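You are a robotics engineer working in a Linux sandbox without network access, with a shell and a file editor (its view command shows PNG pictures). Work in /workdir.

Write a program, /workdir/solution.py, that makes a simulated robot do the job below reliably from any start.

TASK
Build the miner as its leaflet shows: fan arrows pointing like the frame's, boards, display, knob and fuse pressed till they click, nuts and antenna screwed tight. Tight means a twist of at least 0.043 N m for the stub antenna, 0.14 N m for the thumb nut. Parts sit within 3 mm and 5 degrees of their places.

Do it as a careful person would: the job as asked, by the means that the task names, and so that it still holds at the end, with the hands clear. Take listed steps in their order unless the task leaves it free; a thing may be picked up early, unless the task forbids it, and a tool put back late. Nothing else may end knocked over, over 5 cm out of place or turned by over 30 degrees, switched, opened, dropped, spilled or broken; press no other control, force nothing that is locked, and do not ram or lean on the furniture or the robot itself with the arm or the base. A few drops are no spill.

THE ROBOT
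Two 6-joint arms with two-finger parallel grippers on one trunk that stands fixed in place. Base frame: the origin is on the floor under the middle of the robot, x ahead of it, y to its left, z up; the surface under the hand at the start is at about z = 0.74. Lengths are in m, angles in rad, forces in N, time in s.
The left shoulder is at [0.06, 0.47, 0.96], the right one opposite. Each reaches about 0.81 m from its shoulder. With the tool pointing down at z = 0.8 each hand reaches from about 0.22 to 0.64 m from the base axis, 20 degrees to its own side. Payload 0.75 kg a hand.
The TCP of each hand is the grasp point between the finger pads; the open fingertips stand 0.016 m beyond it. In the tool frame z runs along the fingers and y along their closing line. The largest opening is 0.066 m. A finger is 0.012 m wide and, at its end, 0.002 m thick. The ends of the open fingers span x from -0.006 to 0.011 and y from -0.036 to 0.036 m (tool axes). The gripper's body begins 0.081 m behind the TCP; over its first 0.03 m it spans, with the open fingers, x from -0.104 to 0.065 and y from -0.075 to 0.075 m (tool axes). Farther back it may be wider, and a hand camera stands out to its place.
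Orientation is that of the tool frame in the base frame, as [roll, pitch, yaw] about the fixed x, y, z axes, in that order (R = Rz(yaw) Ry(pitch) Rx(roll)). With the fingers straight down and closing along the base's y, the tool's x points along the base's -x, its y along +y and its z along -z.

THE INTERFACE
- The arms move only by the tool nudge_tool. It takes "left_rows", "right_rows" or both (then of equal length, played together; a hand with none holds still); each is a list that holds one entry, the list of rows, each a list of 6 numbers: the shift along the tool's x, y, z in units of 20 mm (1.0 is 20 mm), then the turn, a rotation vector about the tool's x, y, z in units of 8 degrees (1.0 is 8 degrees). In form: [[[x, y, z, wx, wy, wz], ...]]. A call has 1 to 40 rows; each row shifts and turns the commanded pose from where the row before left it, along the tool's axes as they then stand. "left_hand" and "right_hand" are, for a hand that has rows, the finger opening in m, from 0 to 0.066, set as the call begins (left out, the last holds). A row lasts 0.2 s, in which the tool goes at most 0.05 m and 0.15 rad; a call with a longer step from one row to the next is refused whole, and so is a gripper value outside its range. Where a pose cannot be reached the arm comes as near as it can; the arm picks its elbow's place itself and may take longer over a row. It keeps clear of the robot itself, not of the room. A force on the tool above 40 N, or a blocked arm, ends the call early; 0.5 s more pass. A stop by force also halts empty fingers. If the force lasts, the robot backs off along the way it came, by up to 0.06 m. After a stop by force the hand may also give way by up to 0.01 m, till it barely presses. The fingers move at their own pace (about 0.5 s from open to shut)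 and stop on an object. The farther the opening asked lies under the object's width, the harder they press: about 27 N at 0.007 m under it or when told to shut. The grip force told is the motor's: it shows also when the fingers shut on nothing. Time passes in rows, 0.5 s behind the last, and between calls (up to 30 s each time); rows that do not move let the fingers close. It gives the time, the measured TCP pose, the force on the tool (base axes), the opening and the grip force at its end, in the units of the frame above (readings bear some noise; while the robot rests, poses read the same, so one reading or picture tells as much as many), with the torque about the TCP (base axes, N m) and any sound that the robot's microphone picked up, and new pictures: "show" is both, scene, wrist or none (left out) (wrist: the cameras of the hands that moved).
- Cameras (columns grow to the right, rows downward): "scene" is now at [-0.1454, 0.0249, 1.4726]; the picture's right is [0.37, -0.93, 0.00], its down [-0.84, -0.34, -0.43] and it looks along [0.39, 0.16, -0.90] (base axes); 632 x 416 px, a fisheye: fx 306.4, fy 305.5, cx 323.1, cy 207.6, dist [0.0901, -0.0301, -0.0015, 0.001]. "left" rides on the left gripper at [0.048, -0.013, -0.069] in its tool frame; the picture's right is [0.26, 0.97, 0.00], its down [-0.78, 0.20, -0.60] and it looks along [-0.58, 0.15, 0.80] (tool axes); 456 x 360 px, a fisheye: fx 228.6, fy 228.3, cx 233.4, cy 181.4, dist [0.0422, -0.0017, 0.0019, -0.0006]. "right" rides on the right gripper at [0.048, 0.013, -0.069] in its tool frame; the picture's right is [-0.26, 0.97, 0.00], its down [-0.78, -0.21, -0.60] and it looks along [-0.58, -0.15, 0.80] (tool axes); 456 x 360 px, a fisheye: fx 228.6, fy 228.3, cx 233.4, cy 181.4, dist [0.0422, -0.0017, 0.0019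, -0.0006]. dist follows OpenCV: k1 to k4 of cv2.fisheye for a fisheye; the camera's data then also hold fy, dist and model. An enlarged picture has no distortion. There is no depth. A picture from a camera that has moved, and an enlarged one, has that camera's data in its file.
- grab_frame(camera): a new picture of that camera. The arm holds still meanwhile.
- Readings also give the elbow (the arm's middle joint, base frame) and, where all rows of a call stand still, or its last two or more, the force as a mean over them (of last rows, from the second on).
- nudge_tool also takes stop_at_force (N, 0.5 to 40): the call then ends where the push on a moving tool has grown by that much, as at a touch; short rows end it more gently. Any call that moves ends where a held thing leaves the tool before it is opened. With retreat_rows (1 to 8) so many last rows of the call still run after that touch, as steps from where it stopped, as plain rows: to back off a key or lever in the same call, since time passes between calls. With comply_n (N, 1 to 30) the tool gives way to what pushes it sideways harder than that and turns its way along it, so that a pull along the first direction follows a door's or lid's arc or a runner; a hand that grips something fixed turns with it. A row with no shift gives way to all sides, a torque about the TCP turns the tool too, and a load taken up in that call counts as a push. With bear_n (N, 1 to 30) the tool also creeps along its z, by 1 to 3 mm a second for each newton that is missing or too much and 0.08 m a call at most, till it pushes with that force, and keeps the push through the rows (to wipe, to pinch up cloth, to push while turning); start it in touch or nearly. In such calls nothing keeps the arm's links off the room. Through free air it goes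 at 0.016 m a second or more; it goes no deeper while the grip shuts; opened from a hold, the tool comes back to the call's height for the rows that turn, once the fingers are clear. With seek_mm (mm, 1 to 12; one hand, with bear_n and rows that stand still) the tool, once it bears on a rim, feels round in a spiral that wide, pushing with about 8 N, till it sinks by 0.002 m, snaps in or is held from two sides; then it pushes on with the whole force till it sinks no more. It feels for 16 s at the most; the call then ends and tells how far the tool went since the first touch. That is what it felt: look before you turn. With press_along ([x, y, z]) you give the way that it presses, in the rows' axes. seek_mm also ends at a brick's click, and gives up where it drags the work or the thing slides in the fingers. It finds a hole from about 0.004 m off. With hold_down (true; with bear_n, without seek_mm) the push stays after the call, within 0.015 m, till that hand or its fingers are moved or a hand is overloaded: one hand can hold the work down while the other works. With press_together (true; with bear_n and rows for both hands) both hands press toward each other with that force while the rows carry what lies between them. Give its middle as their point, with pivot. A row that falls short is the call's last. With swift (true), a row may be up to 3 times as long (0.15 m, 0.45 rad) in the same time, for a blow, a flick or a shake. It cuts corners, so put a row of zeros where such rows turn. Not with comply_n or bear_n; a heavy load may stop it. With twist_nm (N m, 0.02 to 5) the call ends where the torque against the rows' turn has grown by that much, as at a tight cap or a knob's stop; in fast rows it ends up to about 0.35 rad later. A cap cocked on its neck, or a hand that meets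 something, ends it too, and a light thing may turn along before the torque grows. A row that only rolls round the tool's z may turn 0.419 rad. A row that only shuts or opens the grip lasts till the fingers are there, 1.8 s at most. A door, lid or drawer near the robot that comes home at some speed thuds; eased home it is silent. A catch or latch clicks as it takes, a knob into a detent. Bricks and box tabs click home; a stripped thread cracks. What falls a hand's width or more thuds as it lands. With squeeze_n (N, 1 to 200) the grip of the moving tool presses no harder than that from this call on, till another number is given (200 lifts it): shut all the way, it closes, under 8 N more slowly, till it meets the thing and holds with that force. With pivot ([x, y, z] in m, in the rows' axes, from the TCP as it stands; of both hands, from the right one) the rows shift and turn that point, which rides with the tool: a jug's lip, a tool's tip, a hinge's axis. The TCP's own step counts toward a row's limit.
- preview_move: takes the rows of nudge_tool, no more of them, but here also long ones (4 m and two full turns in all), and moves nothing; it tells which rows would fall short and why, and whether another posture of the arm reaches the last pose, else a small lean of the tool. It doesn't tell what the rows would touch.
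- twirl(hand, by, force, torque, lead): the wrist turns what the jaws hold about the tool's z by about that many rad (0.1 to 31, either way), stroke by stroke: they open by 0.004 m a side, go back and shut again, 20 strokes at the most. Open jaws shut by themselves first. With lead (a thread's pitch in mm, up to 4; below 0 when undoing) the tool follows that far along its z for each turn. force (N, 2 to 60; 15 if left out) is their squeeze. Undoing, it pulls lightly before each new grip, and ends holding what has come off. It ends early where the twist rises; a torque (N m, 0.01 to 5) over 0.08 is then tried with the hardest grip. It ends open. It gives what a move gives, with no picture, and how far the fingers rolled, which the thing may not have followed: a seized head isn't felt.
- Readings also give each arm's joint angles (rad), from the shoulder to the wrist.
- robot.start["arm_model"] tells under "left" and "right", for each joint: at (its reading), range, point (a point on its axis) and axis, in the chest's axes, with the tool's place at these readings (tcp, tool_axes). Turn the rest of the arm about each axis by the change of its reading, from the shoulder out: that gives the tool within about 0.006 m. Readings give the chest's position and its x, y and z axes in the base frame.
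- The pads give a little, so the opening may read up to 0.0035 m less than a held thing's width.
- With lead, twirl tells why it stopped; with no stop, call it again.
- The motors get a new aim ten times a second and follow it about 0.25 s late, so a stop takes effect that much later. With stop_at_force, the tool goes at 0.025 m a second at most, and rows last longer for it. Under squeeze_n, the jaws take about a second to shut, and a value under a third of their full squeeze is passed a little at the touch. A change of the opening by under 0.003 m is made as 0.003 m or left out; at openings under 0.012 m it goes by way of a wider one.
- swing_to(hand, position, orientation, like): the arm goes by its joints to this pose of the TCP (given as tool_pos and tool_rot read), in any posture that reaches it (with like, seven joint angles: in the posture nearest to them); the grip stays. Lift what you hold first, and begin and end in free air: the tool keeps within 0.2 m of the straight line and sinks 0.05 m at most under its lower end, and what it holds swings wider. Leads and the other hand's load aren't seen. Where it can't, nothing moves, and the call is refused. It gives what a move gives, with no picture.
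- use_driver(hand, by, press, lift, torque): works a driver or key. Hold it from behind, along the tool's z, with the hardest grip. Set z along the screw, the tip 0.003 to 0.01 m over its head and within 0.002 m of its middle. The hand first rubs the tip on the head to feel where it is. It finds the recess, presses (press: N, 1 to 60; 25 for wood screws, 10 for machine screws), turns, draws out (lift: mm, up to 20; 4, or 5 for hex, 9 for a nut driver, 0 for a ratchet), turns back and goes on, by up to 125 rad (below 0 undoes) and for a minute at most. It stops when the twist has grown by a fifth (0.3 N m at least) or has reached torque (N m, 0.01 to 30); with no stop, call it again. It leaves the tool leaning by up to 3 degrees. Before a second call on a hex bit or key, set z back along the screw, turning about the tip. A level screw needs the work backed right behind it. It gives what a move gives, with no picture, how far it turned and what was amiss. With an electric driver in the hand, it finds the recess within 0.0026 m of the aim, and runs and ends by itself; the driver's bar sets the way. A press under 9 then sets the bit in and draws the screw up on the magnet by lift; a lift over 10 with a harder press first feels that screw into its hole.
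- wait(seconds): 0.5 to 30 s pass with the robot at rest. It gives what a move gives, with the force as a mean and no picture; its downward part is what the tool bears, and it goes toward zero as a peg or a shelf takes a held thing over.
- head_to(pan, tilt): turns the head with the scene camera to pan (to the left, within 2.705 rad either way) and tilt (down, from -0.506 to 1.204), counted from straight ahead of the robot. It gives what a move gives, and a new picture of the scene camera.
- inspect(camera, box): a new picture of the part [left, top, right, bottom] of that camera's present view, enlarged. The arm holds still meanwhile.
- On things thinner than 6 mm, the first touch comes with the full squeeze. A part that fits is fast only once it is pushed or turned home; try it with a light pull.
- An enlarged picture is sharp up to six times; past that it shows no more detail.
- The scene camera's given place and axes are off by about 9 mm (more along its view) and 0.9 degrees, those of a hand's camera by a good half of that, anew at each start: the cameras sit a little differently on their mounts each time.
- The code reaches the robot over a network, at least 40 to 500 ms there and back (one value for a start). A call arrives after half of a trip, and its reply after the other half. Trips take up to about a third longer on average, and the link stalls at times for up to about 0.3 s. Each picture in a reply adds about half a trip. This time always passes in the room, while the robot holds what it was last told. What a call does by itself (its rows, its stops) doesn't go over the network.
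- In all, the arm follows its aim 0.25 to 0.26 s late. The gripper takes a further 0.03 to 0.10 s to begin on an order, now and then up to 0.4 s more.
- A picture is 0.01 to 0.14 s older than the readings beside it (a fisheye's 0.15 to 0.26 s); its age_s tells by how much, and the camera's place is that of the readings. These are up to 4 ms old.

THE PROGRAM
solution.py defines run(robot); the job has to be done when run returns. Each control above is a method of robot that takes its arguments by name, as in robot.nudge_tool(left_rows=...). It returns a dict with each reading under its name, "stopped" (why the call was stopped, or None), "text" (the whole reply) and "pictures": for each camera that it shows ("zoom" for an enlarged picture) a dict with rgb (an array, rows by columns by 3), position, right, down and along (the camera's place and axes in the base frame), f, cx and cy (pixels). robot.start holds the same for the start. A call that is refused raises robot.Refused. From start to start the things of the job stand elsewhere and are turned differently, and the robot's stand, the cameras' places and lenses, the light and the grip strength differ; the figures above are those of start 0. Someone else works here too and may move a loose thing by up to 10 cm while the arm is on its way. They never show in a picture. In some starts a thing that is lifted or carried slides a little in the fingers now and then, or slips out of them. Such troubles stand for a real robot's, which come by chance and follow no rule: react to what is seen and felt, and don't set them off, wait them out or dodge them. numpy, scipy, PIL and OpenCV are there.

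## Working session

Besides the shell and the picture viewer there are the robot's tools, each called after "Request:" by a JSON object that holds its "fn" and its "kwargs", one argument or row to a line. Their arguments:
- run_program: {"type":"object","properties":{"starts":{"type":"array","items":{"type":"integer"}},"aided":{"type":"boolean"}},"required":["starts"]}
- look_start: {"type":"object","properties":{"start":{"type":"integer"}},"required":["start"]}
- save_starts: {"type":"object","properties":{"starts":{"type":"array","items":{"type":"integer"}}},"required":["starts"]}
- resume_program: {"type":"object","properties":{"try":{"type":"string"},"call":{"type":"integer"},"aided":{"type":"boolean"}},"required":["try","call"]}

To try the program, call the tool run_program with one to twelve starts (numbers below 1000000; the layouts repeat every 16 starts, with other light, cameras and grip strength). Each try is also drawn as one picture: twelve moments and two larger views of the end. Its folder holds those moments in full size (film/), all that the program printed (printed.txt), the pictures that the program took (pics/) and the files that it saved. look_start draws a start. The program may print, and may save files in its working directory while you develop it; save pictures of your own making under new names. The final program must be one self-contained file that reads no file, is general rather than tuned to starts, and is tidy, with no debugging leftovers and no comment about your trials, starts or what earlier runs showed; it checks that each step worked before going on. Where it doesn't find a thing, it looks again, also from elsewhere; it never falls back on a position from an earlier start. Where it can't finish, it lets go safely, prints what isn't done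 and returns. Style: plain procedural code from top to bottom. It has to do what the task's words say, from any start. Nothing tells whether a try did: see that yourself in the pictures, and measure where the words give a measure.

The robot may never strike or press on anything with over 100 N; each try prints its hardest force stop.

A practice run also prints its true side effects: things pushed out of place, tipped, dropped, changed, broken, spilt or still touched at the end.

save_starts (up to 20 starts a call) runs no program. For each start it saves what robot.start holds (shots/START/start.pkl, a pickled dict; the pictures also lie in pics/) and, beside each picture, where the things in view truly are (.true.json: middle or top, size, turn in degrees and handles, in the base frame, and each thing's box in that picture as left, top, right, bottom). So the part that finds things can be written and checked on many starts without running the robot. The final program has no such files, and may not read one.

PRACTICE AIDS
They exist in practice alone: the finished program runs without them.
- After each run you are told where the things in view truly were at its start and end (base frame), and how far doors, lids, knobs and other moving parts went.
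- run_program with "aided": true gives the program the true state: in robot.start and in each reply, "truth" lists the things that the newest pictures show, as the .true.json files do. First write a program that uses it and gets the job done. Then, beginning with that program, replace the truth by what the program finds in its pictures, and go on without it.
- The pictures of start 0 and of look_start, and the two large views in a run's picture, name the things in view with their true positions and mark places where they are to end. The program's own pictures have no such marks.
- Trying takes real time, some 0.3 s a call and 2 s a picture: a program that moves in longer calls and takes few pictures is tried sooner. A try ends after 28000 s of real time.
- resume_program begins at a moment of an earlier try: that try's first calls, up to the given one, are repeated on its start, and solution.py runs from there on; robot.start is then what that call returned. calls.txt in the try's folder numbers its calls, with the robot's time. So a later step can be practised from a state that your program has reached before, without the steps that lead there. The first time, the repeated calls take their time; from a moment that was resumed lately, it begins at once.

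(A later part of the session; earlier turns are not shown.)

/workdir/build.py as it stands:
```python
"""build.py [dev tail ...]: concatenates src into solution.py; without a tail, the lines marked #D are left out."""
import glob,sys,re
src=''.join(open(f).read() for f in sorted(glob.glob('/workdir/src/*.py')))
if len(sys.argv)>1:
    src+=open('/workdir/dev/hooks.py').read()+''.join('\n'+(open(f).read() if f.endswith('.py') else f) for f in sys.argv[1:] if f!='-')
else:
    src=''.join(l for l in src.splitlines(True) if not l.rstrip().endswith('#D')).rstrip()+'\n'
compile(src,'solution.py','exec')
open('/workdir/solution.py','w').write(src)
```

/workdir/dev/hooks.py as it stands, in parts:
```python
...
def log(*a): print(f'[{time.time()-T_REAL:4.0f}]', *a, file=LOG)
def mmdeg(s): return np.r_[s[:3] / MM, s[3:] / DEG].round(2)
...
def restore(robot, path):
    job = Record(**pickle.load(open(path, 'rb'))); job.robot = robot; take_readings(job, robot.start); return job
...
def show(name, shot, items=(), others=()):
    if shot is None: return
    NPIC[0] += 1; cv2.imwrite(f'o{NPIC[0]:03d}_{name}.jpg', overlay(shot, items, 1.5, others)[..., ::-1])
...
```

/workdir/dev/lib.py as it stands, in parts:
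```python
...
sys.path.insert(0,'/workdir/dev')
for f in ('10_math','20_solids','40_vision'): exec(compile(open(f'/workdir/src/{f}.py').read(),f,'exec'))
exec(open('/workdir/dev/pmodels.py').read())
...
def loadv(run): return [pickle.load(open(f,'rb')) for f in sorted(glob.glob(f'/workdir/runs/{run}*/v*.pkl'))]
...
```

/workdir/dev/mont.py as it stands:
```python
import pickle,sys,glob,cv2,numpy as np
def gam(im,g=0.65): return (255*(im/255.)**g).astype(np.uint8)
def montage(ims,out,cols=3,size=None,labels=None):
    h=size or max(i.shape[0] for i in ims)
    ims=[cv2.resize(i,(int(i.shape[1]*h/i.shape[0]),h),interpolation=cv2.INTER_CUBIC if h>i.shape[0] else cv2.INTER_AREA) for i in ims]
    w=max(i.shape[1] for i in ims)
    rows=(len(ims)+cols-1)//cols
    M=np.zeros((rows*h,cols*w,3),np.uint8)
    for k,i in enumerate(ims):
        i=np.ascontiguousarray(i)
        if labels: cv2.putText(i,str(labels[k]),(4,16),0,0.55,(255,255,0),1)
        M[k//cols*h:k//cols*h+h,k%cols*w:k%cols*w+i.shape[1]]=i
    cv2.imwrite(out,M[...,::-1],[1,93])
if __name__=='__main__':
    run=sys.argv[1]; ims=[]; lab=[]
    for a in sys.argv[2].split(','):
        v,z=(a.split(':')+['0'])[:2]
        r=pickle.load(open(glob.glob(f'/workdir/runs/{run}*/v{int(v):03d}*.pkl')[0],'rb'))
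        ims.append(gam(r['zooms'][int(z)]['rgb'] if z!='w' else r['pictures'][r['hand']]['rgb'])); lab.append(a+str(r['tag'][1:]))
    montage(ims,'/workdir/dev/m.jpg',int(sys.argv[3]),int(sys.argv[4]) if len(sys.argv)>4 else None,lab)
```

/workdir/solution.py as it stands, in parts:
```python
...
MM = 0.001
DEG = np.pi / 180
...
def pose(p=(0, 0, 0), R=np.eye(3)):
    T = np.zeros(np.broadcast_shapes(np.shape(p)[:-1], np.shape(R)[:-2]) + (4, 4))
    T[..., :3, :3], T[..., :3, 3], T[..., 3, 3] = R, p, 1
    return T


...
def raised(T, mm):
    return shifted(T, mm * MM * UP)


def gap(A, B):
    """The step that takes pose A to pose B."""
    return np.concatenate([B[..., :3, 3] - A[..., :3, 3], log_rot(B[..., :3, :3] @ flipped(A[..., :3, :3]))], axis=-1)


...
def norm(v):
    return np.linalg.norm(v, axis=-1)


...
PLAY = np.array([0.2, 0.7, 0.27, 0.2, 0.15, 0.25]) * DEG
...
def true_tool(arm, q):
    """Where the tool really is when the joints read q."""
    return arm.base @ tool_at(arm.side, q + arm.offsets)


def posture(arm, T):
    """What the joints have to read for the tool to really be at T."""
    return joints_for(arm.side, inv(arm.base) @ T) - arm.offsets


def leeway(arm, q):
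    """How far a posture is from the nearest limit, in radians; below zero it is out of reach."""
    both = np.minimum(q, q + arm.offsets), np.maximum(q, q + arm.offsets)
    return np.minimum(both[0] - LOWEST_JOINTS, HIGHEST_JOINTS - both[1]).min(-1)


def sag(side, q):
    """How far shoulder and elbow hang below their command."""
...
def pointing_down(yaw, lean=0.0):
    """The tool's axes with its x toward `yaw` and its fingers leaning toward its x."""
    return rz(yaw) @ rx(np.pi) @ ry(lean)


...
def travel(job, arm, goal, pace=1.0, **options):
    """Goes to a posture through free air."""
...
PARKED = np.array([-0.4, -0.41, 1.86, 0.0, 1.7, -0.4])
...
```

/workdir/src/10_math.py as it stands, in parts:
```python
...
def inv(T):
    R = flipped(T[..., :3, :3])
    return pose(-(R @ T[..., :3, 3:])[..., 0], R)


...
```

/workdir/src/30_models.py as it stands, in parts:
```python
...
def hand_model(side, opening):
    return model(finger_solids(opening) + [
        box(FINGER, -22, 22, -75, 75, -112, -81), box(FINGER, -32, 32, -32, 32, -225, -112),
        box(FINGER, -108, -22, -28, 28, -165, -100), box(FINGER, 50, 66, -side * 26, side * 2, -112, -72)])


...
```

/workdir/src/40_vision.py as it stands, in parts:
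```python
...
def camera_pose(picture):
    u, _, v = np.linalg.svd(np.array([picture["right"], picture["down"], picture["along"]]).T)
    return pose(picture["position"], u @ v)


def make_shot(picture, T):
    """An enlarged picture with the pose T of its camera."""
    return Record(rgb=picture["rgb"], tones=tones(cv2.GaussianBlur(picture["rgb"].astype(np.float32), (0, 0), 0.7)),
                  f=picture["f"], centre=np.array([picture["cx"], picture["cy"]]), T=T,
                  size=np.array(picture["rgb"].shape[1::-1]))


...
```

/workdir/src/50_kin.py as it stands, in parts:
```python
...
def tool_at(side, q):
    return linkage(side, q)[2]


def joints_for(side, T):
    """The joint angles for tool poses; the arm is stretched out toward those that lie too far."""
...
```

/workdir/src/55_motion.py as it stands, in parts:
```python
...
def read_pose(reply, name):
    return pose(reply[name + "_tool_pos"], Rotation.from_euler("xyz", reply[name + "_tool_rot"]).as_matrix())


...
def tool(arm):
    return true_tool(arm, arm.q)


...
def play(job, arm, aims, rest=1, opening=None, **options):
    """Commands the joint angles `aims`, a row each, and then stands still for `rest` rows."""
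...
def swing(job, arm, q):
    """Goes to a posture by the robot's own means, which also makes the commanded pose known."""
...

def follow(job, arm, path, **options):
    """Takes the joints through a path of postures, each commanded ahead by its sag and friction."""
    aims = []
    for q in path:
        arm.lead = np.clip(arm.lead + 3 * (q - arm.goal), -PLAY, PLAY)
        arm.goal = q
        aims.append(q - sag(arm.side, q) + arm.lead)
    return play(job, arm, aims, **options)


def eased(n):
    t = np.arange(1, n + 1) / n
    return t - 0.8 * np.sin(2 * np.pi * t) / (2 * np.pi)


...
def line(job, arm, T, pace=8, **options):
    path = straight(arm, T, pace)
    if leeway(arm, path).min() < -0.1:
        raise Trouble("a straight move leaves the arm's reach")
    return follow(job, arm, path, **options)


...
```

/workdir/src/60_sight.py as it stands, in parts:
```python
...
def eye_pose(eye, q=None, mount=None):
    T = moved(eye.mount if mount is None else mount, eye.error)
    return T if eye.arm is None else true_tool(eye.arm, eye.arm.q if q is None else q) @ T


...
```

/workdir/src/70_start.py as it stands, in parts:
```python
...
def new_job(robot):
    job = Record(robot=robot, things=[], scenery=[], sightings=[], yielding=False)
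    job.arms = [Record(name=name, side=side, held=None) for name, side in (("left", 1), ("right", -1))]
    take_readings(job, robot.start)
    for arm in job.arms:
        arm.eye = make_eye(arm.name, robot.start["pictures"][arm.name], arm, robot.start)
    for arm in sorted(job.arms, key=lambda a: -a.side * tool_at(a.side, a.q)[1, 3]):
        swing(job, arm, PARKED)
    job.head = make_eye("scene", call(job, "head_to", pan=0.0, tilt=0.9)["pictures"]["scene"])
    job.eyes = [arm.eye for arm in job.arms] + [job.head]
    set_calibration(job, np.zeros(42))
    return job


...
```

```bash
cd /workdir && cat $(ls -d runs/* | tail -1)/log.txt
```

```text
[   3] scene frame [ 12.39 -12.71   6.42  -0.54  -0.46  -0.35] 0.73 600
[   4] left fingers [ 8.42 -1.73 -1.52  0.52 -0.41  0.61] [np.float64(0.82), np.float64(0.82), np.float64(0.82)]
[   4] left fingers [ 8.86 -2.07 -2.38  0.6   0.07  0.88] [np.float64(0.79), np.float64(0.79), np.float64(0.78)]
[   6] right fingers [-2.73  1.2   6.52  0.03  0.4  -0.3 ] [np.float64(0.81), np.float64(0.81), np.float64(0.81)]
[   7] right fingers [-2.76  1.44  6.15 -0.22  0.63 -0.62] [np.float64(0.75), np.float64(0.75), np.float64(0.74)]
[   9] left frame [-23.1   11.84  -3.26  -0.5    3.29  -0.06] 0.74 600
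[   9]    misfit 0.3 2.5
[  12] left frame [ 0.21  1.25 -0.46  0.11  0.33  0.1 ] 0.76 600
[  12]    misfit 0.6 2.7
[  14] left frame [ 2.28 -1.8   1.18 -0.81 -0.19  0.4 ] 0.7 600
[  15]    misfit 1.0 3.0
[  16] left frame [ 0.66 -0.74  1.37 -0.36 -0.02  0.01] 0.71 417
[  17]    misfit 0.5 3.1
[  19] left frame [ 0.05 -0.2   0.24 -0.08  0.02 -0.14] 0.74 600
[  19]    misfit 0.7 3.2
[  21] left frame [ 0.24  0.16 -0.09  0.05 -0.01  0.09] 0.74 578
[  22]    misfit 0.7 3.2
[  23] left frame [-0.33 -0.48  0.48 -0.06  0.06 -0.04] 0.68 502
[  23]    misfit 1.0 3.2
[  26] left frame [ 0.26  0.04  0.19 -0.04 -0.06  0.02] 0.71 600
[  26]    misfit 0.8 3.3
[  27] left frame [ 0.02  0.06  0.26  0.03 -0.01 -0.01] 0.73 600
[  28]    misfit 0.6 3.2
[  32] right frame [-8.88  7.62  1.68  0.67 -1.18  2.86] 0.74 600
[  32]    misfit 0.2 3.2
[  35] right frame [-2.34 -2.08 -1.92 -0.26  0.5  -0.06] 0.77 600
[  35]    misfit 0.3 3.2
[  38] right frame [ 3.21 -0.33  2.07  0.08 -0.64 -0.54] 0.71 433
[  38]    misfit 0.7 3.2
[  39] right frame [ 0.28  0.08  0.18  0.12 -0.06 -0.18] 0.67 400
[  40]    misfit 0.9 3.2
[  41] right frame [ 0.03  0.16 -0.15 -0.1   0.03  0.02] 0.68 597
[  42]    misfit 0.6 3.2
[  43] right frame [-0.15 -0.46  0.11 -0.05 -0.06 -0.03] 0.71 540
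[  43]    misfit 0.8 3.2
[  45] right frame [-0.49 -0.05  0.18  0.01  0.1   0.02] 0.67 529
[  45]    misfit 0.8 3.2
[  47] right frame [-0.34 -0.33  0.16 -0.07  0.04  0.06] 0.71 484
[  47]    misfit 0.9 3.2
[  50] right frame [ 0.09  0.07 -0.21  0.13  0.11 -0.  ] 0.7 600
[  50]    misfit 0.8 3.2
[  52] [0.27 3.23 2.5  1.39 2.11 1.18 1.05 0.92 0.77 0.72 1.33 1.   0.76 0.59 1.13 0.57 0.8  0.81 0.84 0.73 0.8  0.93 0.8 ]
[  52] [-0.59 -3.66 -1.2   0.36  0.52 -0.07] [ 1.37 -0.16 -0.82 -3.17 -0.96  1.61] [-8.84  1.08  2.05 -0.31 -0.01 -0.66]
[  52] [ 3.35  0.75  0.67  0.12  0.09 -0.02] [-0.33 -0.11  0.33 -0.45  0.92  3.13] [ 3.3  -1.26 -6.02 -0.16 -0.4   0.28]
[  52] [-3.75  3.96 -2.65  0.56  0.49 -0.15] [417.56  97.1 ] -90.54434429035263
[  52] checkpoint cal call 54
```

```bash
cd /workdir
cat >> src/55_motion.py <<'E'
def miss(arm, T, point):
    """The step that the tool lacks to be at T, taken at `point` of the tool."""
    return gap(tool(arm) @ pose(point), T @ pose(point))


def steer(job, arm, T, point=(0, 0, 0), within=(0.5, 0.5, 2.0), turned=0.8, tries=8):
    """Corrects the tool's pose by its readings till `point` is within so many millimetres along the axes `within`."""
    allowed = np.r_[np.array(within) * MM, np.ones(3) * turned * DEG]
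    for k in range(tries + 1):
        error = miss(arm, T, point) / allowed
        good = norm(error[:2]) < 1 and np.abs(error[2:]).max() < 1
        trace(job, arm, 'steer', k, error * allowed)  #D
        if good or k == tries:
            break
        here = true_tool(arm, arm.q + np.vstack([np.zeros(6), 1e-5 * np.eye(6)])) @ pose(point)
        J = (gap(here[:1], here[1:]) / 1e-5 / allowed).T
        best = None
        for joints in JOINT_SETS:
            step = np.zeros(6)
            step[joints] = np.linalg.solve(J[:, joints].T @ J[:, joints] + np.eye(len(joints)) / (3 * DEG) ** 2,
                                           J[:, joints].T @ error)
            cost = norm(J @ step - error) ** 2 + ((J * JERK)[:, joints] ** 2).sum()
            if best is None or cost < best[0]:
                best = cost, step
        step, way = best[1], np.sign(best[1])
        lag = arm.aim + sag(arm.side, arm.q) - arm.q
        change = step + way * np.maximum(0, 0.7 * PLAY - way * lag)
        play(job, arm, arm.aim + eased(3)[:, None] * change, rest=1)
    arm.goal = arm.q.copy()
    arm.lead = arm.aim + sag(arm.side, arm.q) - arm.q
    return good


JERK = np.array([0.04, 0.08, 0.08, 0.1, 0.1, 0.15]) * DEG
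JOINT_SETS = [[j for j in range(6) if k >> j & 1] for k in range(1, 64)]


E
cat >> dev/hooks.py <<'E'
TRACE=[]
def trace(job, arm, *a):
    TRACE.append((arm.name, arm.q.copy(), arm.aim.copy(), *a))
def dump_trace(): pickle.dump(TRACE, open('trace.pkl','wb'))
E
cat > dev/t_steer.py <<'E'
def run(robot):
    job=restore(robot,'/workdir/runs/020_start0/cp_cal.pkl'); rng=np.random.default_rng(1)
    for arm in job.arms:
        for k in range(16):
            while True:
                T=pose((rng.uniform(.27,.42),arm.side*rng.uniform(-.02,.12),rng.uniform(.88,.91)),pointing_down(rng.uniform(-3,3),0))
                if leeway(arm,posture(arm,T))>0.05 and leeway(arm,posture(arm,raised(T,25)))>0: break
            travel(job,arm,posture(arm,raised(T,25))); trace(job,arm,'travel',arm.goal.copy())
            line(job,arm,T); trace(job,arm,'line',arm.goal.copy())
            P=np.array([0,0,0.05]); e0=miss(arm,T,P); n=job.calls
            g=steer(job,arm,T,P,tries=10); e1=miss(arm,T,P); n=job.calls-n
            line(job,arm,raised(T,-8),pace=1.5); e2=miss(arm,raised(T,-8),P); trace(job,arm,'down',arm.goal.copy())
            log(arm.name,mmdeg(e0),n,mmdeg(e1),mmdeg(e2))
        travel(job,arm,PARKED)
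        a=arm.q.copy(); swing(job,arm,PARKED); log('drift',(arm.q-a)/DEG)
    dump_trace()
E
python3 build.py dev/t_steer.py
```

```text
(no output)
```

Request:
{"fn": "resume_program", "kwargs": {
  "try": "020_start0",
  "call": 54
}}

```text
start 0: the program ran to its end; ended at 870 s after 326 calls; force stops 0; side effects: none; picture: runs/021_start0/film.png
truly, at the start (base frame, m): miner frame middle [0.415, 0.1, 0.786], turned -90.0 degrees; case fan middle [0.554, 0.406, 0.77], turned -65.0 degrees; case fan middle [0.279, 0.442, 0.77], turned -6.0 degrees; fan guard middle [0.402, 0.287, 0.78], turned -96.0 degrees; fan guard middle [0.43, 0.285, 0.78], turned -96.0 degrees; copper bus bar middle [0.508, -0.003, 0.744], turned 111.0 degrees; copper bus bar middle [0.516, 0.052, 0.744], turned -116.0 degrees; side panel middle [0.457, 0.282, 0.784], turned -96.0 degrees; side panel middle [0.485, 0.279, 0.784], turned -96.0 degrees; top deck middle [0.47, -0.131, 0.766], turned -95.0 degrees; hash board middle [0.213, 0.251, 0.78], turned -103.0 degrees; hash board middle [0.248, 0.243, 0.78], turned -103.0 degrees; hash board middle [0.283, 0.235, 0.78], turned -103.0 degrees; thumb nut middle [0.458, -0.375, 0.746], turned -81.0 degrees; thumb nut middle [0.565, -0.134, 0.746], turned 134.0 degrees; control board middle [0.36, -0.132, 0.748], turned 22.0 degrees
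truly, at the end (base frame, m): miner frame middle [0.415, 0.1, 0.786], turned -90.0 degrees; case fan middle [0.554, 0.406, 0.77], turned -65.0 degrees; case fan middle [0.279, 0.442, 0.77], turned -6.0 degrees; fan guard middle [0.402, 0.287, 0.78], turned -96.0 degrees; fan guard middle [0.43, 0.285, 0.78], turned -96.0 degrees; copper bus bar middle [0.508, -0.003, 0.744], turned 111.0 degrees; copper bus bar middle [0.516, 0.052, 0.744], turned -116.0 degrees; side panel middle [0.457, 0.282, 0.784], turned -96.0 degrees; side panel middle [0.485, 0.279, 0.784], turned -96.0 degrees; top deck middle [0.47, -0.131, 0.766], turned -95.0 degrees; hash board middle [0.213, 0.251, 0.78], turned -103.0 degrees; hash board middle [0.248, 0.243, 0.78], turned -103.0 degrees; hash board middle [0.283, 0.235, 0.78], turned -103.0 degrees; thumb nut middle [0.565, -0.134, 0.746], turned 134.0 degrees; control board middle [0.36, -0.132, 0.748], turned 22.0 degrees; speed knob middle [0.334, 0.067, 0.747], turned 121.0 degrees
```

```bash
cd /workdir && cat $(ls -d runs/* | tail -1)/log.txt
```

```text
[  36] left [-0.06  1.32 -1.76  0.21  0.08 -0.05] 3 [ 0.22  0.32  1.48 -0.02 -0.13 -0.09] [-2.63  1.31 -1.6   0.25  0.49  0.15]
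[  42] left [-1.76  1.59 -1.11  0.16  0.24  0.37] 10 [ 0.05  0.29 -0.39 -0.4   0.07  0.08] [-1.58  2.33 -4.49  0.51  0.22  0.13]
[  47] left [-0.13  1.24  0.71  0.13 -0.16 -0.09] 10 [ 0.07 -0.02  1.11 -0.05 -0.19  0.15] [-1.52  1.26 -2.28  0.29  0.28 -0.08]
[  52] left [-3.03  0.35 -0.83 -0.08  0.13  0.03] 10 [ 0.27 -0.2   0.88 -0.26  0.01 -0.18] [-1.26  2.44 -0.4   0.13  0.11 -0.02]
[  56] left [-0.83  1.26 -1.21  0.09  0.02 -0.07] 1 [-0.32  0.28  0.8  -0.02  0.   -0.06] [-0.81  1.74 -0.98  0.1   0.   -0.07]
[  62] left [-1.24  2.9  -1.25  0.21  0.    0.08] 10 [ 0.25 -0.28  2.91 -0.44 -0.4  -0.13] [-0.83  0.94 -1.07 -0.06  0.08  0.05]
[  65] left [-1.05  2.87 -1.17  0.28  0.22  0.  ] 3 [ 0.01 -0.3   0.07  0.14 -0.05  0.19] [-1.54 -0.77  0.46 -0.26  0.03 -0.  ]
[  70] left [-1.72  2.19 -0.46 -0.11  0.09  0.35] 10 [ 0.48 -0.4   0.61 -0.01  0.17 -0.02] [ 0.12  2.02  0.3   0.06 -0.05 -0.08]
[  73] left [-1.38  1.96 -1.24  0.25  0.25  0.22] 3 [ 0.06 -0.21  1.42 -0.14 -0.08 -0.17] [-0.08  0.77 -2.4   0.21  0.15 -0.17]
[  78] left [-0.69  1.89 -0.34  0.16  0.35  0.13] 10 [-0.21 -0.01 -0.86 -0.19  0.42 -0.04] [ 0.32  1.98 -0.46  0.1   0.1   0.02]
[  81] left [-0.81  2.13 -0.09  0.08 -0.01 -0.15] 7 [ 0.09  0.17 -0.86  0.07 -0.19  0.08] [-1.27 -0.56  0.36 -0.28  0.27 -0.14]
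[  85] left [-0.52  0.09 -1.29 -0.04  0.45  0.14] 2 [ 0.19 -0.    1.73 -0.16  0.34  0.22] [-0.31  0.88  0.29 -0.21  0.17 -0.15]
[  90] left [-1.2   0.83 -1.07 -0.17  0.2   0.04] 10 [-0.45  0.41 -0.21  0.1   0.39  0.19] [ 0.13  1.31 -0.32  0.05  0.08 -0.16]
[  95] left [-0.24  1.36 -1.58 -0.02 -0.02 -0.31] 10 [-0.19 -1.08  1.04 -0.06 -0.11  0.24] [-0.71  0.48  0.77  0.12 -0.04 -0.22]
[ 101] left [-0.44  1.87 -1.18  0.29  0.24 -0.08] 5 [ 0.03 -0.44  1.37  0.07 -0.01 -0.29] [-1.06  0.92 -0.38 -0.22  0.27  0.1 ]
[ 105] left [-2.11  0.65 -1.23 -0.14  0.41 -0.11] 8 [ 0.12 -0.08 -0.55 -0.02  0.02  0.03] [-1.45  2.43 -4.    0.37  0.32 -0.04]
[ 107] drift [-0.17  0.19  0.14  0.12 -0.47 -0.15]
[ 112] right [-0.38 -3.15 -0.83 -0.54  0.22  0.29] 5 [ 0.42 -0.02 -1.45 -0.15 -0.09  0.12] [-1.1  -0.86 -0.67  0.03  0.18 -0.23]
[ 116] right [-1.23 -0.46 -2.05 -0.05  0.31 -0.14] 5 [-0.06  0.34 -0.26 -0.05  0.13  0.03] [-0.54 -1.02 -1.75 -0.23  0.13  0.02]
[ 120] right [-0.55 -1.79 -1.87 -0.18 -0.05 -0.15] 4 [-0.1   0.01 -1.08 -0.06 -0.09 -0.03] [-1.09  1.05  0.69  0.22 -0.05 -0.16]
[ 126] right [-0.1  -2.38 -1.28 -0.3   0.28 -0.06] 9 [ 0.32 -0.04  0.77  0.32  0.16 -0.17] [ 1.3  -1.58 -1.   -0.17 -0.13  0.1 ]
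[ 128] right [ 0.19 -0.97 -1.52 -0.26  0.03 -0.15] 4 [-0.05  0.24 -1.03 -0.13 -0.14 -0.21] [-2.15 -0.58 -1.72 -0.28  0.35  0.07]
[ 133] right [-1.01 -1.43 -1.43 -0.08  0.15  0.06] 8 [ 0.38 -0.18 -1.92 -0.13  0.18  0.05] [-0.   -1.89 -1.82 -0.26  0.17  0.04]
[ 140] right [ 0.38 -2.34 -1.99 -0.39 -0.01  0.14] 10 [-0.36 -1.6  -0.67 -0.68 -0.03 -0.15] [-0.51 -0.69 -0.11 -0.21  0.37 -0.27]
[ 146] right [-2.09 -1.   -2.46 -0.32  0.3  -0.13] 9 [-0.19 -0.27 -0.58 -0.05  0.19 -0.2 ] [ 0.11 -2.17 -1.66 -0.5  -0.01  0.02]
[ 148] right [ 0.71 -1.55  2.49 -0.3  -0.3   0.03] 1 [-0.1  -0.22 -0.09 -0.29  0.07  0.15] [-0.21  1.42  1.46  0.34 -0.11  0.15]
[ 151] right [-1.68 -1.54 -0.56 -0.37  0.38 -0.24] 6 [-0.38  0.05  0.01 -0.04  0.16 -0.07] [-0.2  -1.17 -0.29 -0.28  0.11 -0.02]
[ 155] right [ 0.25 -2.03 -1.55 -0.6  -0.07  0.07] 4 [ 0.36  0.25  0.12 -0.05  0.04 -0.22] [ 0.23 -1.15 -1.78 -0.28  0.09  0.  ]
[ 159] right [-1.23 -0.47 -0.41 -0.39  0.33  0.24] 8 [-0.27 -0.05 -0.04 -0.13 -0.07  0.13] [-1.54 -1.7  -0.54 -0.18  0.13  0.12]
[ 162] right [-1.44 -1.5  -0.76 -0.18  0.19 -0.11] 3 [-0.08 -0.31 -0.46 -0.19  0.14  0.06] [-0.46 -1.17 -0.46 -0.24  0.14  0.05]
[ 167] right [-1.74 -1.67 -1.49 -0.28  0.34 -0.08] 8 [-0.2   0.23  1.58  0.06  0.08  0.15] [-0.7  -1.45 -1.62 -0.14  0.09  0.09]
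[ 174] right [-0.02 -2.57 -0.83 -0.5   0.18  0.05] 10 [ 0.57  0.58 -0.06 -0.2  -0.33  0.04] [-0.96 -0.13 -0.25 -0.22  0.18 -0.08]
[ 182] right [-1.35  0.16 -0.28 -0.33  0.52 -0.06] 10 [-0.47 -0.64 -0.79 -0.32  0.53 -0.06] [ 0.25 -1.55  0.8  -0.54  0.22 -0.19]
[ 184] drift [ 0.08 -0.07  0.07 -0.06 -0.03  0.43]
```

```bash
cd /workdir/dev && python3 - <<'E'
s=open('lib.py').read()
s=s.replace("for f in ('10_math','20_solids','40_vision'): exec(compile(open(f'/workdir/src/{f}.py').read(),f,'exec'))","for f in sorted(glob.glob('/workdir/src/*.py')): exec(compile(open(f).read(),f,'exec'))\ndef log(*a): print(*a)\ndef show(*a,**k): pass\ndef trace(*a): pass")
s+='''
def caljob(path='/workdir/runs/020_start0/cp_cal.pkl'): return Record(**pickle.load(open(path,'rb')))
def views_of(run):
    job=caljob(); out=[]
    for v in loadv(run):
        arm=job.arms[v['hand']=='right']; q=joints_for(arm.side,read_pose(v,arm.name)); S=[]
        for z in v['zooms']:
            s=make_shot(z,eye_pose(arm.eye,q,inv(tool_at(arm.side,q))@camera_pose(z))); s.veil=(hand_model(arm.side,66),true_tool(arm,q)); S.append(s)
        out.append(S)
    return out
'''
open('lib.py','w').write(s)
E
cat > an1.py <<'E'
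from lib import *
Tr=pickle.load(open('/workdir/runs/021_start0/trace.pkl','rb'))
for h,side in (('left',1),('right',-1)):
    D=[t for t in Tr if t[0]==h]
    for kind in ('line','down'):
        R=[]
        for a,b in zip(D,D[1:]):
            if b[3]==kind: R.append(np.r_[b[1]-a[1],b[2]+sag(side,b[1])-b[1],b[1]-b[4]]/DEG)
        R=np.array(R); print(h,kind,'move',R[:,:6].mean(0).round(2),R[:,:6].std(0).round(2),'\n   lag',R[:,6:12].mean(0).round(2),R[:,6:12].std(0).round(2),'\n   err',R[:,12:].mean(0).round(2),R[:,12:].std(0).round(2))
D=Tr
for j in range(6):
    R=np.array([[(b[2]-a[2])[j],(b[1]-a[1])[j],(a[2]+sag(1,a[1])-a[1])[j],(b[2]+sag(1,b[1])-b[1])[j]] for a,b in zip(D,D[1:]) if b[3]=='steer' and b[4]>0])/DEG
    still=R[R[:,0]==0]; print('joint',j,'still',len(still),still[:,1].std().round(3))
    for s in (1,-1):
        m=R[R[:,0]*s>0]; want=(m[:,0]+m[:,2])*s
        for lo,hi in ((0,.2),(.2,.3),(.3,.4),(.4,.5),(.5,.65),(.65,.8),(.8,1),(1,3)):
            k=(want>lo)&(want<=hi)
            if k.sum()>2: print(f'   {s:+d} lag {lo}-{hi} n={k.sum()} moved {(m[k,1]*s).mean():.2f}±{m[k,1].std():.2f} after {(m[k,3]*s).mean():.2f}')
E
python3 an1.py
```

```text
left line move [-0.02  1.21  2.52  0.01 -4.15 -0.01] [0.06 0.57 0.76 0.09 0.39 0.29] 
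   lag [-0.06  0.49  0.79  0.1  -0.33  0.01] [0.18 0.24 0.34 0.1  0.24 0.18] 
   err [ 0.04  0.19 -0.52 -0.08  0.18  0.03] [0.08 0.21 0.34 0.18 0.24 0.18]
left down move [ 0.01  0.52  0.4  -0.03 -1.15  0.06] [0.09 0.36 0.35 0.29 0.31 0.26] 
   lag [-0.08  0.28  0.69  0.13 -0.29 -0.15] [0.21 0.45 0.23 0.17 0.17 0.23] 
   err [ 0.04  0.13 -0.42 -0.1   0.14  0.1 ] [0.08 0.17 0.23 0.15 0.17 0.15]
right line move [-0.01  1.05  2.94  0.02 -4.31 -0.01] [0.08 0.57 1.02 0.16 0.59 0.22] 
   lag [ 0.02  0.64  0.45 -0.06  0.01  0.02] [0.18 0.44 0.32 0.08 0.31 0.29] 
   err [ 0.01 -0.02 -0.18  0.04 -0.16 -0.01] [0.07 0.16 0.32 0.2  0.31 0.15]
right down move [ 0.02  0.56  0.54 -0.02 -1.19  0.04] [0.08 0.19 0.23 0.32 0.25 0.18] 
   lag [-0.03  0.7   0.39 -0.02 -0.06  0.01] [0.2  0.14 0.25 0.13 0.28 0.26] 
   err [ 0.01 -0.01 -0.12  0.01 -0.09 -0.  ] [0.07 0.14 0.25 0.14 0.28 0.12]
joint 0 still 85 0.048
   +1 lag 0-0.2 n=9 moved 0.00±0.04 after 0.19
   +1 lag 0.2-0.3 n=37 moved 0.04±0.07 after 0.20
   +1 lag 0.3-0.4 n=15 moved 0.09±0.08 after 0.24
   +1 lag 0.4-0.5 n=4 moved 0.17±0.04 after 0.28
   -1 lag 0-0.2 n=7 moved 0.03±0.06 after 0.17
   -1 lag 0.2-0.3 n=25 moved 0.00±0.04 after 0.24
   -1 lag 0.3-0.4 n=17 moved 0.05±0.07 after 0.29
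   -1 lag 0.4-0.5 n=13 moved 0.11±0.05 after 0.33
   -1 lag 0.5-0.65 n=4 moved 0.24±0.10 after 0.29
joint 1 still 101 0.143
   +1 lag 0.5-0.65 n=10 moved 0.00±0.04 after 0.63
   +1 lag 0.65-0.8 n=8 moved 0.17±0.10 after 0.57
   +1 lag 0.8-1 n=5 moved 0.18±0.21 after 0.71
   +1 lag 1-3 n=8 moved 0.42±0.19 after 0.72
   -1 lag 0.5-0.65 n=4 moved 0.01±0.02 after 0.62
   -1 lag 0.65-0.8 n=24 moved 0.01±0.07 after 0.71
   -1 lag 0.8-1 n=26 moved 0.11±0.11 after 0.82
   -1 lag 1-3 n=30 moved 0.26±0.20 after 1.01
joint 2 still 161 0.176
   +1 lag 0.65-0.8 n=3 moved 0.38±0.31 after 0.31
   +1 lag 0.8-1 n=6 moved 0.54±0.40 after 0.42
   +1 lag 1-3 n=18 moved 0.63±0.38 after 0.72
   -1 lag 0.3-0.4 n=5 moved 0.33±0.35 after 0.05
   -1 lag 0.4-0.5 n=5 moved 0.29±0.33 after 0.14
   -1 lag 0.5-0.65 n=6 moved 0.32±0.30 after 0.26
   -1 lag 1-3 n=3 moved 1.11±0.25 after 0.22
joint 3 still 213 0.111
joint 4 still 115 0.311
   +1 lag 0.2-0.3 n=6 moved 0.14±0.16 after 0.14
   +1 lag 0.3-0.4 n=13 moved 0.29±0.21 after 0.05
   +1 lag 0.4-0.5 n=10 moved 0.22±0.21 after 0.21
   +1 lag 0.5-0.65 n=13 moved 0.41±0.30 after 0.16
   +1 lag 0.65-0.8 n=4 moved 0.47±0.15 after 0.27
   -1 lag 0.2-0.3 n=9 moved 0.10±0.23 after 0.18
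   -1 lag 0.3-0.4 n=5 moved 0.23±0.22 after 0.11
   -1 lag 0.4-0.5 n=9 moved 0.15±0.22 after 0.31
   -1 lag 0.5-0.65 n=13 moved 0.33±0.26 after 0.23
   -1 lag 0.65-0.8 n=6 moved 0.45±0.22 after 0.25
   -1 lag 0.8-1 n=8 moved 0.50±0.19 after 0.41
joint 5 still 132 0.117
   +1 lag 0.3-0.4 n=17 moved 0.00±0.05 after 0.35
   +1 lag 0.4-0.5 n=8 moved 0.05±0.06 after 0.40
   +1 lag 0.5-0.65 n=11 moved 0.35±0.20 after 0.20
   +1 lag 0.65-0.8 n=3 moved 0.52±0.09 after 0.21
   -1 lag 0.3-0.4 n=15 moved 0.06±0.08 after 0.30
   -1 lag 0.4-0.5 n=6 moved 0.06±0.05 after 0.37
   -1 lag 0.5-0.65 n=15 moved 0.16±0.16 after 0.42
   -1 lag 0.65-0.8 n=4 moved 0.27±0.17 after 0.48
   -1 lag 1-3 n=3 moved 0.65±0.10 after 0.41
```

```bash
cd /workdir && python3 - <<'E'
s=open('src/55_motion.py').read()
a=s.index('def follow('); b=s.index('def eased')
s=s[:a]+'''def follow(job, arm, path, free=True, **options):
    """Takes the joints through a path of postures, each commanded ahead by its sag and friction.

    What they still lack at the end of a move through free air corrects the friction that is allowed for."""
    aims, swept = [], np.abs(path[-1] - path[max(-len(path), -8)])
    for q in path:
        arm.lead = np.clip(arm.lead + 3 * (q - arm.goal), *arm.play)
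        arm.goal = q
        aims.append(q - sag(arm.side, q) + arm.lead)
    reply = play(job, arm, aims, **options)
    lack = arm.goal - arm.q
    if free and arm.sure and np.abs(lack).max() < 1.5 * DEG:
        arm.play += 0.3 * lack * (arm.lead == arm.play) * (swept > 0.7 * DEG)
        arm.play = np.sort(arm.play, axis=0)
    return reply


'''+s[b:]
a=s.index('def miss(')
s=s[:a]+'''def slopes(arm, point):
    """How `point` of the tool shifts and turns with each joint."""
    here = true_tool(arm, arm.q + np.vstack([np.zeros(6), 1e-5 * np.eye(6)])) @ pose(point)
    return gap(here[:1], here[1:]).T / 1e-5


def miss(arm, T, point):
    """The step that the tool lacks to be at T, taken at `point` of the tool."""
    return gap(tool(arm) @ pose(point), T @ pose(point))


def step_joints(job, arm, step, rows=3, **options):
    """Turns some joints a little, first taking up their friction. The others stay where they stick."""
    way = np.sign(step)
    slack = np.where(way > 0, arm.play[1], arm.play[0]) - (arm.aim + sag(arm.side, arm.q) - arm.q)
    change = step + way * np.maximum(0, 0.8 * way * slack)
    reply = play(job, arm, arm.aim + eased(rows)[:, None] * change, **options)
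    arm.goal, arm.lead = arm.q.copy(), arm.aim + sag(arm.side, arm.q) - arm.q
    return reply


JERK = np.array([0.05, 0.15, 0.2, 0.2, 0.2, 0.2]) * DEG
JOINT_SETS = [[j for j in range(6) if k >> j & 1] for k in range(1, 64)]


def steer(job, arm, T, point=(0, 0, 0), across=0.5, turned=0.8, tries=8):
    """Corrects the tool by its readings, so that lowering the shoulder alone will bring `point` to where it is at T."""
    allowed = np.r_[np.full(3, across * MM), np.full(3, turned * DEG)]
    for k in range(tries + 1):
        J, error = slopes(arm, point), miss(arm, T, point)
        arc = np.eye(6) - np.outer(J[:, 1] / J[2, 1], np.eye(6)[2])
        J, error = np.delete(arc @ J / allowed[:, None], 2, 0), np.delete(arc @ error / allowed, 2)
        trace(job, arm, 'steer', k, error)  #D
        if norm(error[:2]) < 1 and norm(error[2:]) < 1:
            return True
        options = []
        for joints in (s for s in JOINT_SETS if 1 not in s):
            step, A = np.zeros(6), J[:, joints]
            step[joints] = np.linalg.solve(A.T @ A + np.eye(len(joints)) / (3 * DEG) ** 2, A.T @ error)
            options.append((norm(J @ step - error) ** 2 + 0.3 * ((A * JERK[joints]) ** 2).sum(), step))
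        if k < tries:
            step_joints(job, arm, min(options, key=lambda o: o[0])[1], rows=2, rest=0)
    return False


def dip(job, arm, T, point=(0, 0, 0), **options):
    """Lowers the shoulder alone till `point` is as high as it is at T."""
    drop = miss(arm, T, point)[2]
    return step_joints(job, arm, np.eye(6)[1] * drop / slopes(arm, point)[2, 1], rows=int(abs(drop) / (2 * MM)) + 3, **options)


'''
open('src/55_motion.py','w').write(s)
s=open('src/70_start.py').read()
s=s.replace("side=side, held=None)","side=side, held=None, play=np.array([-PLAY, PLAY]))\n               ")
open('src/70_start.py','w').write(s)
E
cat > dev/t_steer.py <<'E'
def run(robot):
    job=restore(robot,'/workdir/runs/020_start0/cp_cal.pkl'); rng=np.random.default_rng(1)
    for arm in job.arms:
        arm.play=np.array([-PLAY,PLAY])
        for k in range(12):
            while True:
                T=pose((rng.uniform(.27,.42),arm.side*rng.uniform(-.02,.12),rng.uniform(.88,.91)),pointing_down(rng.uniform(-1,1)+2*arm.side,0))
                if leeway(arm,posture(arm,T))>0.05 and leeway(arm,posture(arm,raised(T,25)))>0: break
            travel(job,arm,posture(arm,raised(T,25)),pace=1.5); trace(job,arm,'travel',arm.goal.copy())
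            line(job,arm,raised(T,4)); trace(job,arm,'line',arm.goal.copy())
            P=np.array([0,0,0.05]); e0=miss(arm,T,P); n=job.calls
            g=steer(job,arm,T,P,tries=10); n=job.calls-n
            dip(job,arm,T,P); e2=miss(arm,T,P); trace(job,arm,'down',arm.goal.copy())
            log(arm.name,mmdeg(e0)[:3],n,g,mmdeg(e2))
        log(arm.play/DEG)
        travel(job,arm,PARKED)
    dump_trace()
E
python3 build.py dev/t_steer.py
```

```text
(no output)
```

Request:
{"fn": "resume_program", "kwargs": {
  "try": "020_start0",
  "call": 54
}}

```text
start 0: the program ran to its end; ended at 489 s after 202 calls; force stops 0; side effects: none; picture: runs/022_start0/film.png
truly, at the start (base frame, m): miner frame middle [0.415, 0.1, 0.786], turned -90.0 degrees; case fan middle [0.554, 0.406, 0.77], turned -65.0 degrees; case fan middle [0.279, 0.442, 0.77], turned -6.0 degrees; fan guard middle [0.402, 0.287, 0.78], turned -96.0 degrees; fan guard middle [0.43, 0.285, 0.78], turned -96.0 degrees; copper bus bar middle [0.508, -0.003, 0.744], turned 111.0 degrees; copper bus bar middle [0.516, 0.052, 0.744], turned -116.0 degrees; side panel middle [0.457, 0.282, 0.784], turned -96.0 degrees; side panel middle [0.485, 0.279, 0.784], turned -96.0 degrees; top deck middle [0.47, -0.131, 0.766], turned -95.0 degrees; hash board middle [0.213, 0.251, 0.78], turned -103.0 degrees; hash board middle [0.248, 0.243, 0.78], turned -103.0 degrees; hash board middle [0.283, 0.235, 0.78], turned -103.0 degrees; thumb nut middle [0.458, -0.375, 0.746], turned -81.0 degrees; thumb nut middle [0.565, -0.134, 0.746], turned 134.0 degrees; control board middle [0.36, -0.132, 0.748], turned 22.0 degrees
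truly, at the end (base frame, m): miner frame middle [0.415, 0.1, 0.786], turned -90.0 degrees; case fan middle [0.554, 0.406, 0.77], turned -65.0 degrees; case fan middle [0.279, 0.442, 0.77], turned -6.0 degrees; fan guard middle [0.402, 0.287, 0.78], turned -96.0 degrees; fan guard middle [0.43, 0.285, 0.78], turned -96.0 degrees; copper bus bar middle [0.508, -0.003, 0.744], turned 111.0 degrees; copper bus bar middle [0.516, 0.052, 0.744], turned -116.0 degrees; side panel middle [0.457, 0.282, 0.784], turned -96.0 degrees; side panel middle [0.485, 0.279, 0.784], turned -96.0 degrees; top deck middle [0.47, -0.131, 0.766], turned -95.0 degrees; hash board middle [0.213, 0.251, 0.78], turned -103.0 degrees; hash board middle [0.248, 0.243, 0.78], turned -103.0 degrees; hash board middle [0.283, 0.235, 0.78], turned -103.0 degrees; control board middle [0.36, -0.132, 0.748], turned 22.0 degrees; speed knob middle [0.334, 0.067, 0.747], turned 121.0 degrees; fuse middle [0.254, -0.146, 0.743], turned 98.0 degrees
```

```bash
cd /workdir && cat $(ls -d runs/* | tail -1)/log.txt
```

```text
[   5] left [ 0.41  2.7  -7.01] 7 True [ 0.49  0.18  0.72 -0.24 -0.36  0.04]
[   6] left [-2.1   1.74 -5.95] 1 True [ 2.32 -1.92  2.47 -0.85 -0.29  0.27]
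[  11] left [-0.58  2.61 -5.83] 10 False [ 2.02 -4.12  1.5  -1.13 -0.79 -0.01]
[  14] left [-0.05 -1.05 -3.85] 9 True [ 0.69 -2.71  0.69 -0.47 -0.08 -0.41]
[  16] left [ 0.72  0.33 -5.31] 3 True [ 0.3  -0.52  0.23  0.02 -0.16 -0.05]
[  18] left [ 0.25 -0.   -4.43] 1 True [-1.56  1.78 -1.35  0.13  0.44  0.  ]
[  23] left [ 0.96  1.48 -4.68] 10 True [ 0.97 -1.55  2.24 -0.21 -0.49  0.05]
[  27] left [ 0.49 -0.07 -2.21] 10 False [-0.39 -1.28  0.33 -0.42  0.07 -0.02]
[  29] left [ 0.89  0.42 -4.79] 2 True [-0.62  0.29  1.03  0.1  -0.08 -0.01]
[  31] left [-0.09 -0.72 -3.26] 3 True [-0.12 -0.04 -0.14  0.02  0.33 -0.17]
[  33] left [-0.07  0.   -3.58] 3 True [ 1.01  0.55  1.03 -0.22 -0.2   0.18]
[  37] left [ 1.86  0.8  -2.04] 10 False [ 0.69 -0.31  1.14 -0.42 -0.23  0.21]
[  37] [[-0.36 -0.84 -0.51 -0.2   0.05 -0.4 ]
 [ 0.08  0.66  0.33  0.21  0.14  0.13]]
[  41] right [-0.52 -0.77 -4.39] 0 True [ 1.34  1.48  1.02  0.52 -0.53  0.33]
[  44] right [-1.14 -0.47 -4.39] 7 True [ 1.6   1.85  0.23  0.68 -0.24  0.14]
[  48] right [-1.28 -1.95 -6.46] 10 False [ 1.09  1.44  1.77  0.39 -0.67  0.14]
[  52] right [-0.01 -0.94 -6.63] 9 True [ 0.15  1.86  3.29  0.75 -0.08  0.26]
[  53] right [-0.33 -1.2  -6.24] 0 True [ 2.7   3.1   4.84  0.9  -0.89  0.2 ]
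[  55] right [-1.31  1.16 -2.56] 3 True [-0.53 -0.3  -0.97  0.09  0.07 -0.09]
[  58] right [-0.47 -2.39 -7.23] 6 True [ 2.4   2.32  2.47  0.52 -0.82 -0.08]
[  62] right [-0.72  0.82 -5.35] 5 True [ 0.49 -0.22  0.6   0.25  0.01 -0.15]
[  66] right [ 0.36 -1.59 -6.29] 10 False [ 0.31  0.77  0.46  0.35 -0.38  0.07]
[  68] right [-0.93 -0.53 -5.42] 3 True [ 0.95  0.47  0.03  0.37 -0.06  0.23]
[  70] right [ 1.69  0.37 -1.77] 6 True [-0.26  0.85  0.74  0.25 -0.33 -0.11]
[  72] right [-0.65 -0.58 -3.61] 0 True [ 0.82  2.09  2.24  0.57 -0.36 -0.16]
[  72] [[-0.2  -0.79  0.14 -0.2  -0.34 -0.31]
 [ 0.23  0.53  0.83  0.2  -0.17  0.44]]
```

```bash
cd /workdir/dev && cat > an2.py <<'E'
from lib import *
np.set_printoptions(precision=2,suppress=True,linewidth=200,floatmode='fixed',sign=' ')
Tr=pickle.load(open('/workdir/runs/022_start0/trace.pkl','rb'))
n=0
for a,b in zip(Tr,Tr[1:]):
    side=1 if b[0]=='left' else -1
    if b[3]=='travel': n+=1
    if n in (2,3,17,19) and b[3]!='travel' and not (b[3]=='steer' and b[4]==0):
        print(n,b[3][:4],'cmd',(b[2]-a[2])/DEG,'mov',(b[1]-a[1])/DEG,'lag',(b[2]+sag(side,b[1])-b[1])/DEG,b[5][:2]/2 if b[3]=='steer' else '', b[1][2].round(2))
E
python3 an2.py
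```

```text
2 line cmd [-0.01 -0.55  4.97  0.00 -4.48  0.04] mov [-0.01  0.07  3.66 -0.04 -3.93  0.35] lag [-0.25 -0.46  1.92  0.12 -0.89  0.07]  0.73
2 stee cmd [-0.09  0.00  0.43  0.00  0.00  0.00] mov [-0.01 -0.08  1.50  0.06 -0.56  0.07] lag [-0.32 -0.39  0.84  0.06 -0.33  0.00] [ 1.56 -0.60] 0.76
2 stee cmd [-0.10  0.00 -0.98  0.00  0.00 -0.46] mov [-0.06 -0.05 -0.20  0.02 -0.03 -0.06] lag [-0.37 -0.34  0.06  0.04 -0.29 -0.40] [ 0.71 -0.12] 0.75
2 stee cmd [-0.05  0.00 -0.14  0.00  0.00 -0.12] mov [ 0.00  0.10 -0.53 -0.04  0.20  0.02] lag [-0.43 -0.44  0.45  0.08 -0.50 -0.54] [ 0.07  0.65] 0.74
2 stee cmd [-0.04  0.00  0.55  0.00  0.00 -0.12] mov [-0.19  0.06  0.30  0.00 -0.56 -0.62] lag [-0.28 -0.49  0.70  0.08  0.06 -0.04] [-2.23  0.86] 0.75
2 stee cmd [ 0.48  0.00  0.75  0.00  0.00  0.63] mov [-0.01 -0.14  0.42  0.02  0.38  0.42] lag [ 0.20 -0.36  1.02  0.06 -0.32  0.18] [-0.57 -1.82] 0.76
2 stee cmd [ 0.14  0.00 -1.11  0.00  0.00  0.00] mov [ 0.33 -0.02 -0.22 -0.15 -0.01  0.15] lag [ 0.02 -0.34  0.13  0.21 -0.31  0.02] [ 1.20  0.20] 0.75
2 stee cmd [-0.29  0.00 -0.17  0.00  0.00  0.00] mov [-0.01  0.04 -1.21  0.14  0.77  0.03] lag [-0.26 -0.38  1.18  0.07 -1.08 -0.01] [ 1.22  1.25] 0.73
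2 stee cmd [-0.17  0.00  0.12  0.00  0.00 -0.39] mov [-0.07  0.05 -0.12  0.03 -0.33 -0.03] lag [-0.37 -0.43  1.41  0.04 -0.75 -0.38] [-0.20  2.56] 0.73
2 stee cmd [-0.12  0.00  0.66  0.00  0.00  0.00] mov [-0.14 -0.07  1.30 -0.03 -0.83 -0.07] lag [-0.35 -0.36  0.77  0.07  0.07 -0.31] [-0.97  0.98] 0.75
2 stee cmd [ 0.42  0.00  0.54  0.00  0.00  0.00] mov [-0.00  0.07  0.32 -0.04  0.13 -0.05] lag [ 0.07 -0.43  0.98  0.11 -0.05 -0.26] [-0.24 -0.55] 0.76
2 down cmd [ 0.00 -0.42  0.00  0.00  0.00  0.00] mov [ 0.01  0.06 -0.20 -0.01  1.06  0.01] lag [ 0.06 -0.92  1.18  0.12 -1.12 -0.27]  0.76
3 line cmd [-0.03  2.51  1.89 -0.02 -3.28  0.10] mov [-0.10  1.02  1.98  0.05 -3.19 -0.09] lag [-0.18  0.54  0.60 -0.02 -0.23  0.11]  1.55
3 stee cmd [ 0.33  0.00  0.00  0.00 -0.50  0.49] mov [ 0.04  0.32 -0.01  0.09 -0.54  0.27] lag [ 0.11  0.22  0.61 -0.10 -0.19  0.33] [-0.32  0.52] 1.55
3 stee cmd [ 0.00  0.00  0.00  0.00  0.22  0.11] mov [-0.01 -0.01  0.09  0.02 -0.13  0.09] lag [ 0.12  0.23  0.53 -0.12  0.17  0.35] [-0.37  0.64] 1.55
3 stee cmd [ 0.00  0.00  0.00  0.00  0.17  0.00] mov [ 0.03 -0.05  0.30 -0.09  0.03 -0.05] lag [ 0.09  0.28  0.23 -0.04  0.30  0.40] [ 0.52 -0.79] 1.55
3 stee cmd [ 0.00  0.00  0.00  0.00 -0.72  0.12] mov [ 0.05  0.00  0.01 -0.18 -0.03  0.63] lag [ 0.04  0.28  0.22  0.14 -0.39 -0.12] [ 0.17 -0.91] 1.55
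3 stee cmd [ 0.12  0.00  0.00  0.00 -0.19 -0.45] mov [ 0.00  0.02 -0.01 -0.01 -0.78 -0.03] lag [ 0.16  0.27  0.23  0.16  0.20 -0.53] [-1.82  1.92] 1.55
3 stee cmd [ 0.05  0.00  0.00  0.00  0.61 -0.28] mov [ 0.20  0.07 -0.04 -0.04  0.70 -0.44] lag [ 0.01  0.20  0.27  0.20  0.11 -0.38] [ 0.99  0.41] 1.55
3 stee cmd [-0.31  0.00  0.00  0.00  0.00  0.61] mov [ 0.00  0.04 -0.04  0.12  0.03 -0.04] lag [-0.31  0.16  0.31  0.08  0.07  0.27] [ 1.38  0.75] 1.55
3 stee cmd [-0.20  0.00  0.00  0.00  0.00  0.00] mov [-0.13  0.00  0.02  0.00 -0.02 -0.01] lag [-0.38  0.16  0.29  0.08  0.09  0.28] [ 0.55  0.17] 1.55
3 stee cmd [-0.07  0.00  0.00  0.00  0.00  0.11] mov [-0.09 -0.06  0.08  0.16 -0.11  0.24] lag [-0.35  0.22  0.21 -0.08  0.21  0.16] [ 0.43  0.17] 1.55
3 down cmd [ 0.00 -0.86  0.00  0.00  0.00  0.00] mov [-0.08  0.05 -0.06 -0.19  0.61  0.19] lag [-0.27 -0.70  0.27  0.11 -0.40 -0.04]  1.55
17 line cmd [ 0.05  2.73  1.92 -0.00 -3.25  0.01] mov [-0.03  1.38  1.84  0.00 -3.22  0.06] lag [ 0.05  0.53  0.38 -0.20  0.14  0.56]  1.4
17 stee cmd [ 0.37  0.00  0.00  0.00 -0.23  0.28] mov [ 0.10  0.05  0.03 -0.03 -0.03  0.51] lag [ 0.33  0.48  0.35 -0.18 -0.07  0.34] [-0.36  1.18] 1.4
17 stee cmd [ 0.13  0.00  0.00  0.00 -0.14 -0.69] mov [ 0.16  0.08 -0.12 -0.02 -0.27 -0.06] lag [ 0.29  0.39  0.47 -0.16  0.06 -0.29] [-0.60 -1.03] 1.39
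17 stee cmd [-0.39  0.00  0.00  0.00  0.26 -0.12] mov [-0.04  0.03  0.04  0.02  0.24 -0.22] lag [-0.05  0.36  0.43 -0.18  0.08 -0.19] [ 0.02  0.06] 1.4
17 down cmd [ 0.00  0.39  0.00  0.00  0.00  0.00] mov [ 0.03  0.01  0.07 -0.10 -0.17  0.06] lag [-0.08  0.74  0.36 -0.08  0.25 -0.25]  1.4
19 line cmd [-0.03  2.51  2.34 -0.00 -3.54  0.03] mov [-0.22  0.71  2.91  0.08 -4.11 -0.14] lag [-0.10  0.96  0.30 -0.10  0.02 -0.09]  1.42
19 stee cmd [ 0.41  0.00  0.00  0.00 -0.45  0.64] mov [ 0.03  0.37 -0.05  0.03 -0.01  0.02] lag [ 0.29  0.59  0.35 -0.13 -0.43  0.53] [ 0.14  1.23] 1.42
19 stee cmd [ 0.08  0.00  0.00  0.00 -0.24  0.22] mov [ 0.21 -0.05  0.11 -0.10 -0.47  0.65] lag [ 0.16  0.65  0.24 -0.03 -0.19  0.09] [ 0.20 -0.81] 1.42
19 stee cmd [-0.36  0.00  0.00  0.00  0.28 -0.62] mov [-0.01  0.05 -0.06  0.01  0.14 -0.24] lag [-0.20  0.60  0.31 -0.04 -0.05 -0.29] [ 0.37 -0.54] 1.42
19 stee cmd [-0.08  0.00  0.00  0.00  0.00  0.00] mov [ 0.00 -0.01  0.06  0.00 -0.05 -0.12] lag [-0.28  0.61  0.24 -0.04 -0.00 -0.17] [ 0.44 -0.48] 1.42
19 stee cmd [-0.08  0.00  0.00  0.00  0.00  0.00] mov [ 0.04  0.13 -0.06 -0.13  0.06  0.02] lag [-0.39  0.48  0.30  0.09 -0.06 -0.19] [ 0.22 -0.34] 1.42
19 down cmd [ 0.00  0.35  0.00  0.00  0.00  0.00] mov [-0.04  0.29 -0.09  0.11  0.13 -0.08] lag [-0.35  0.54  0.39 -0.02 -0.19 -0.11]  1.41
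```

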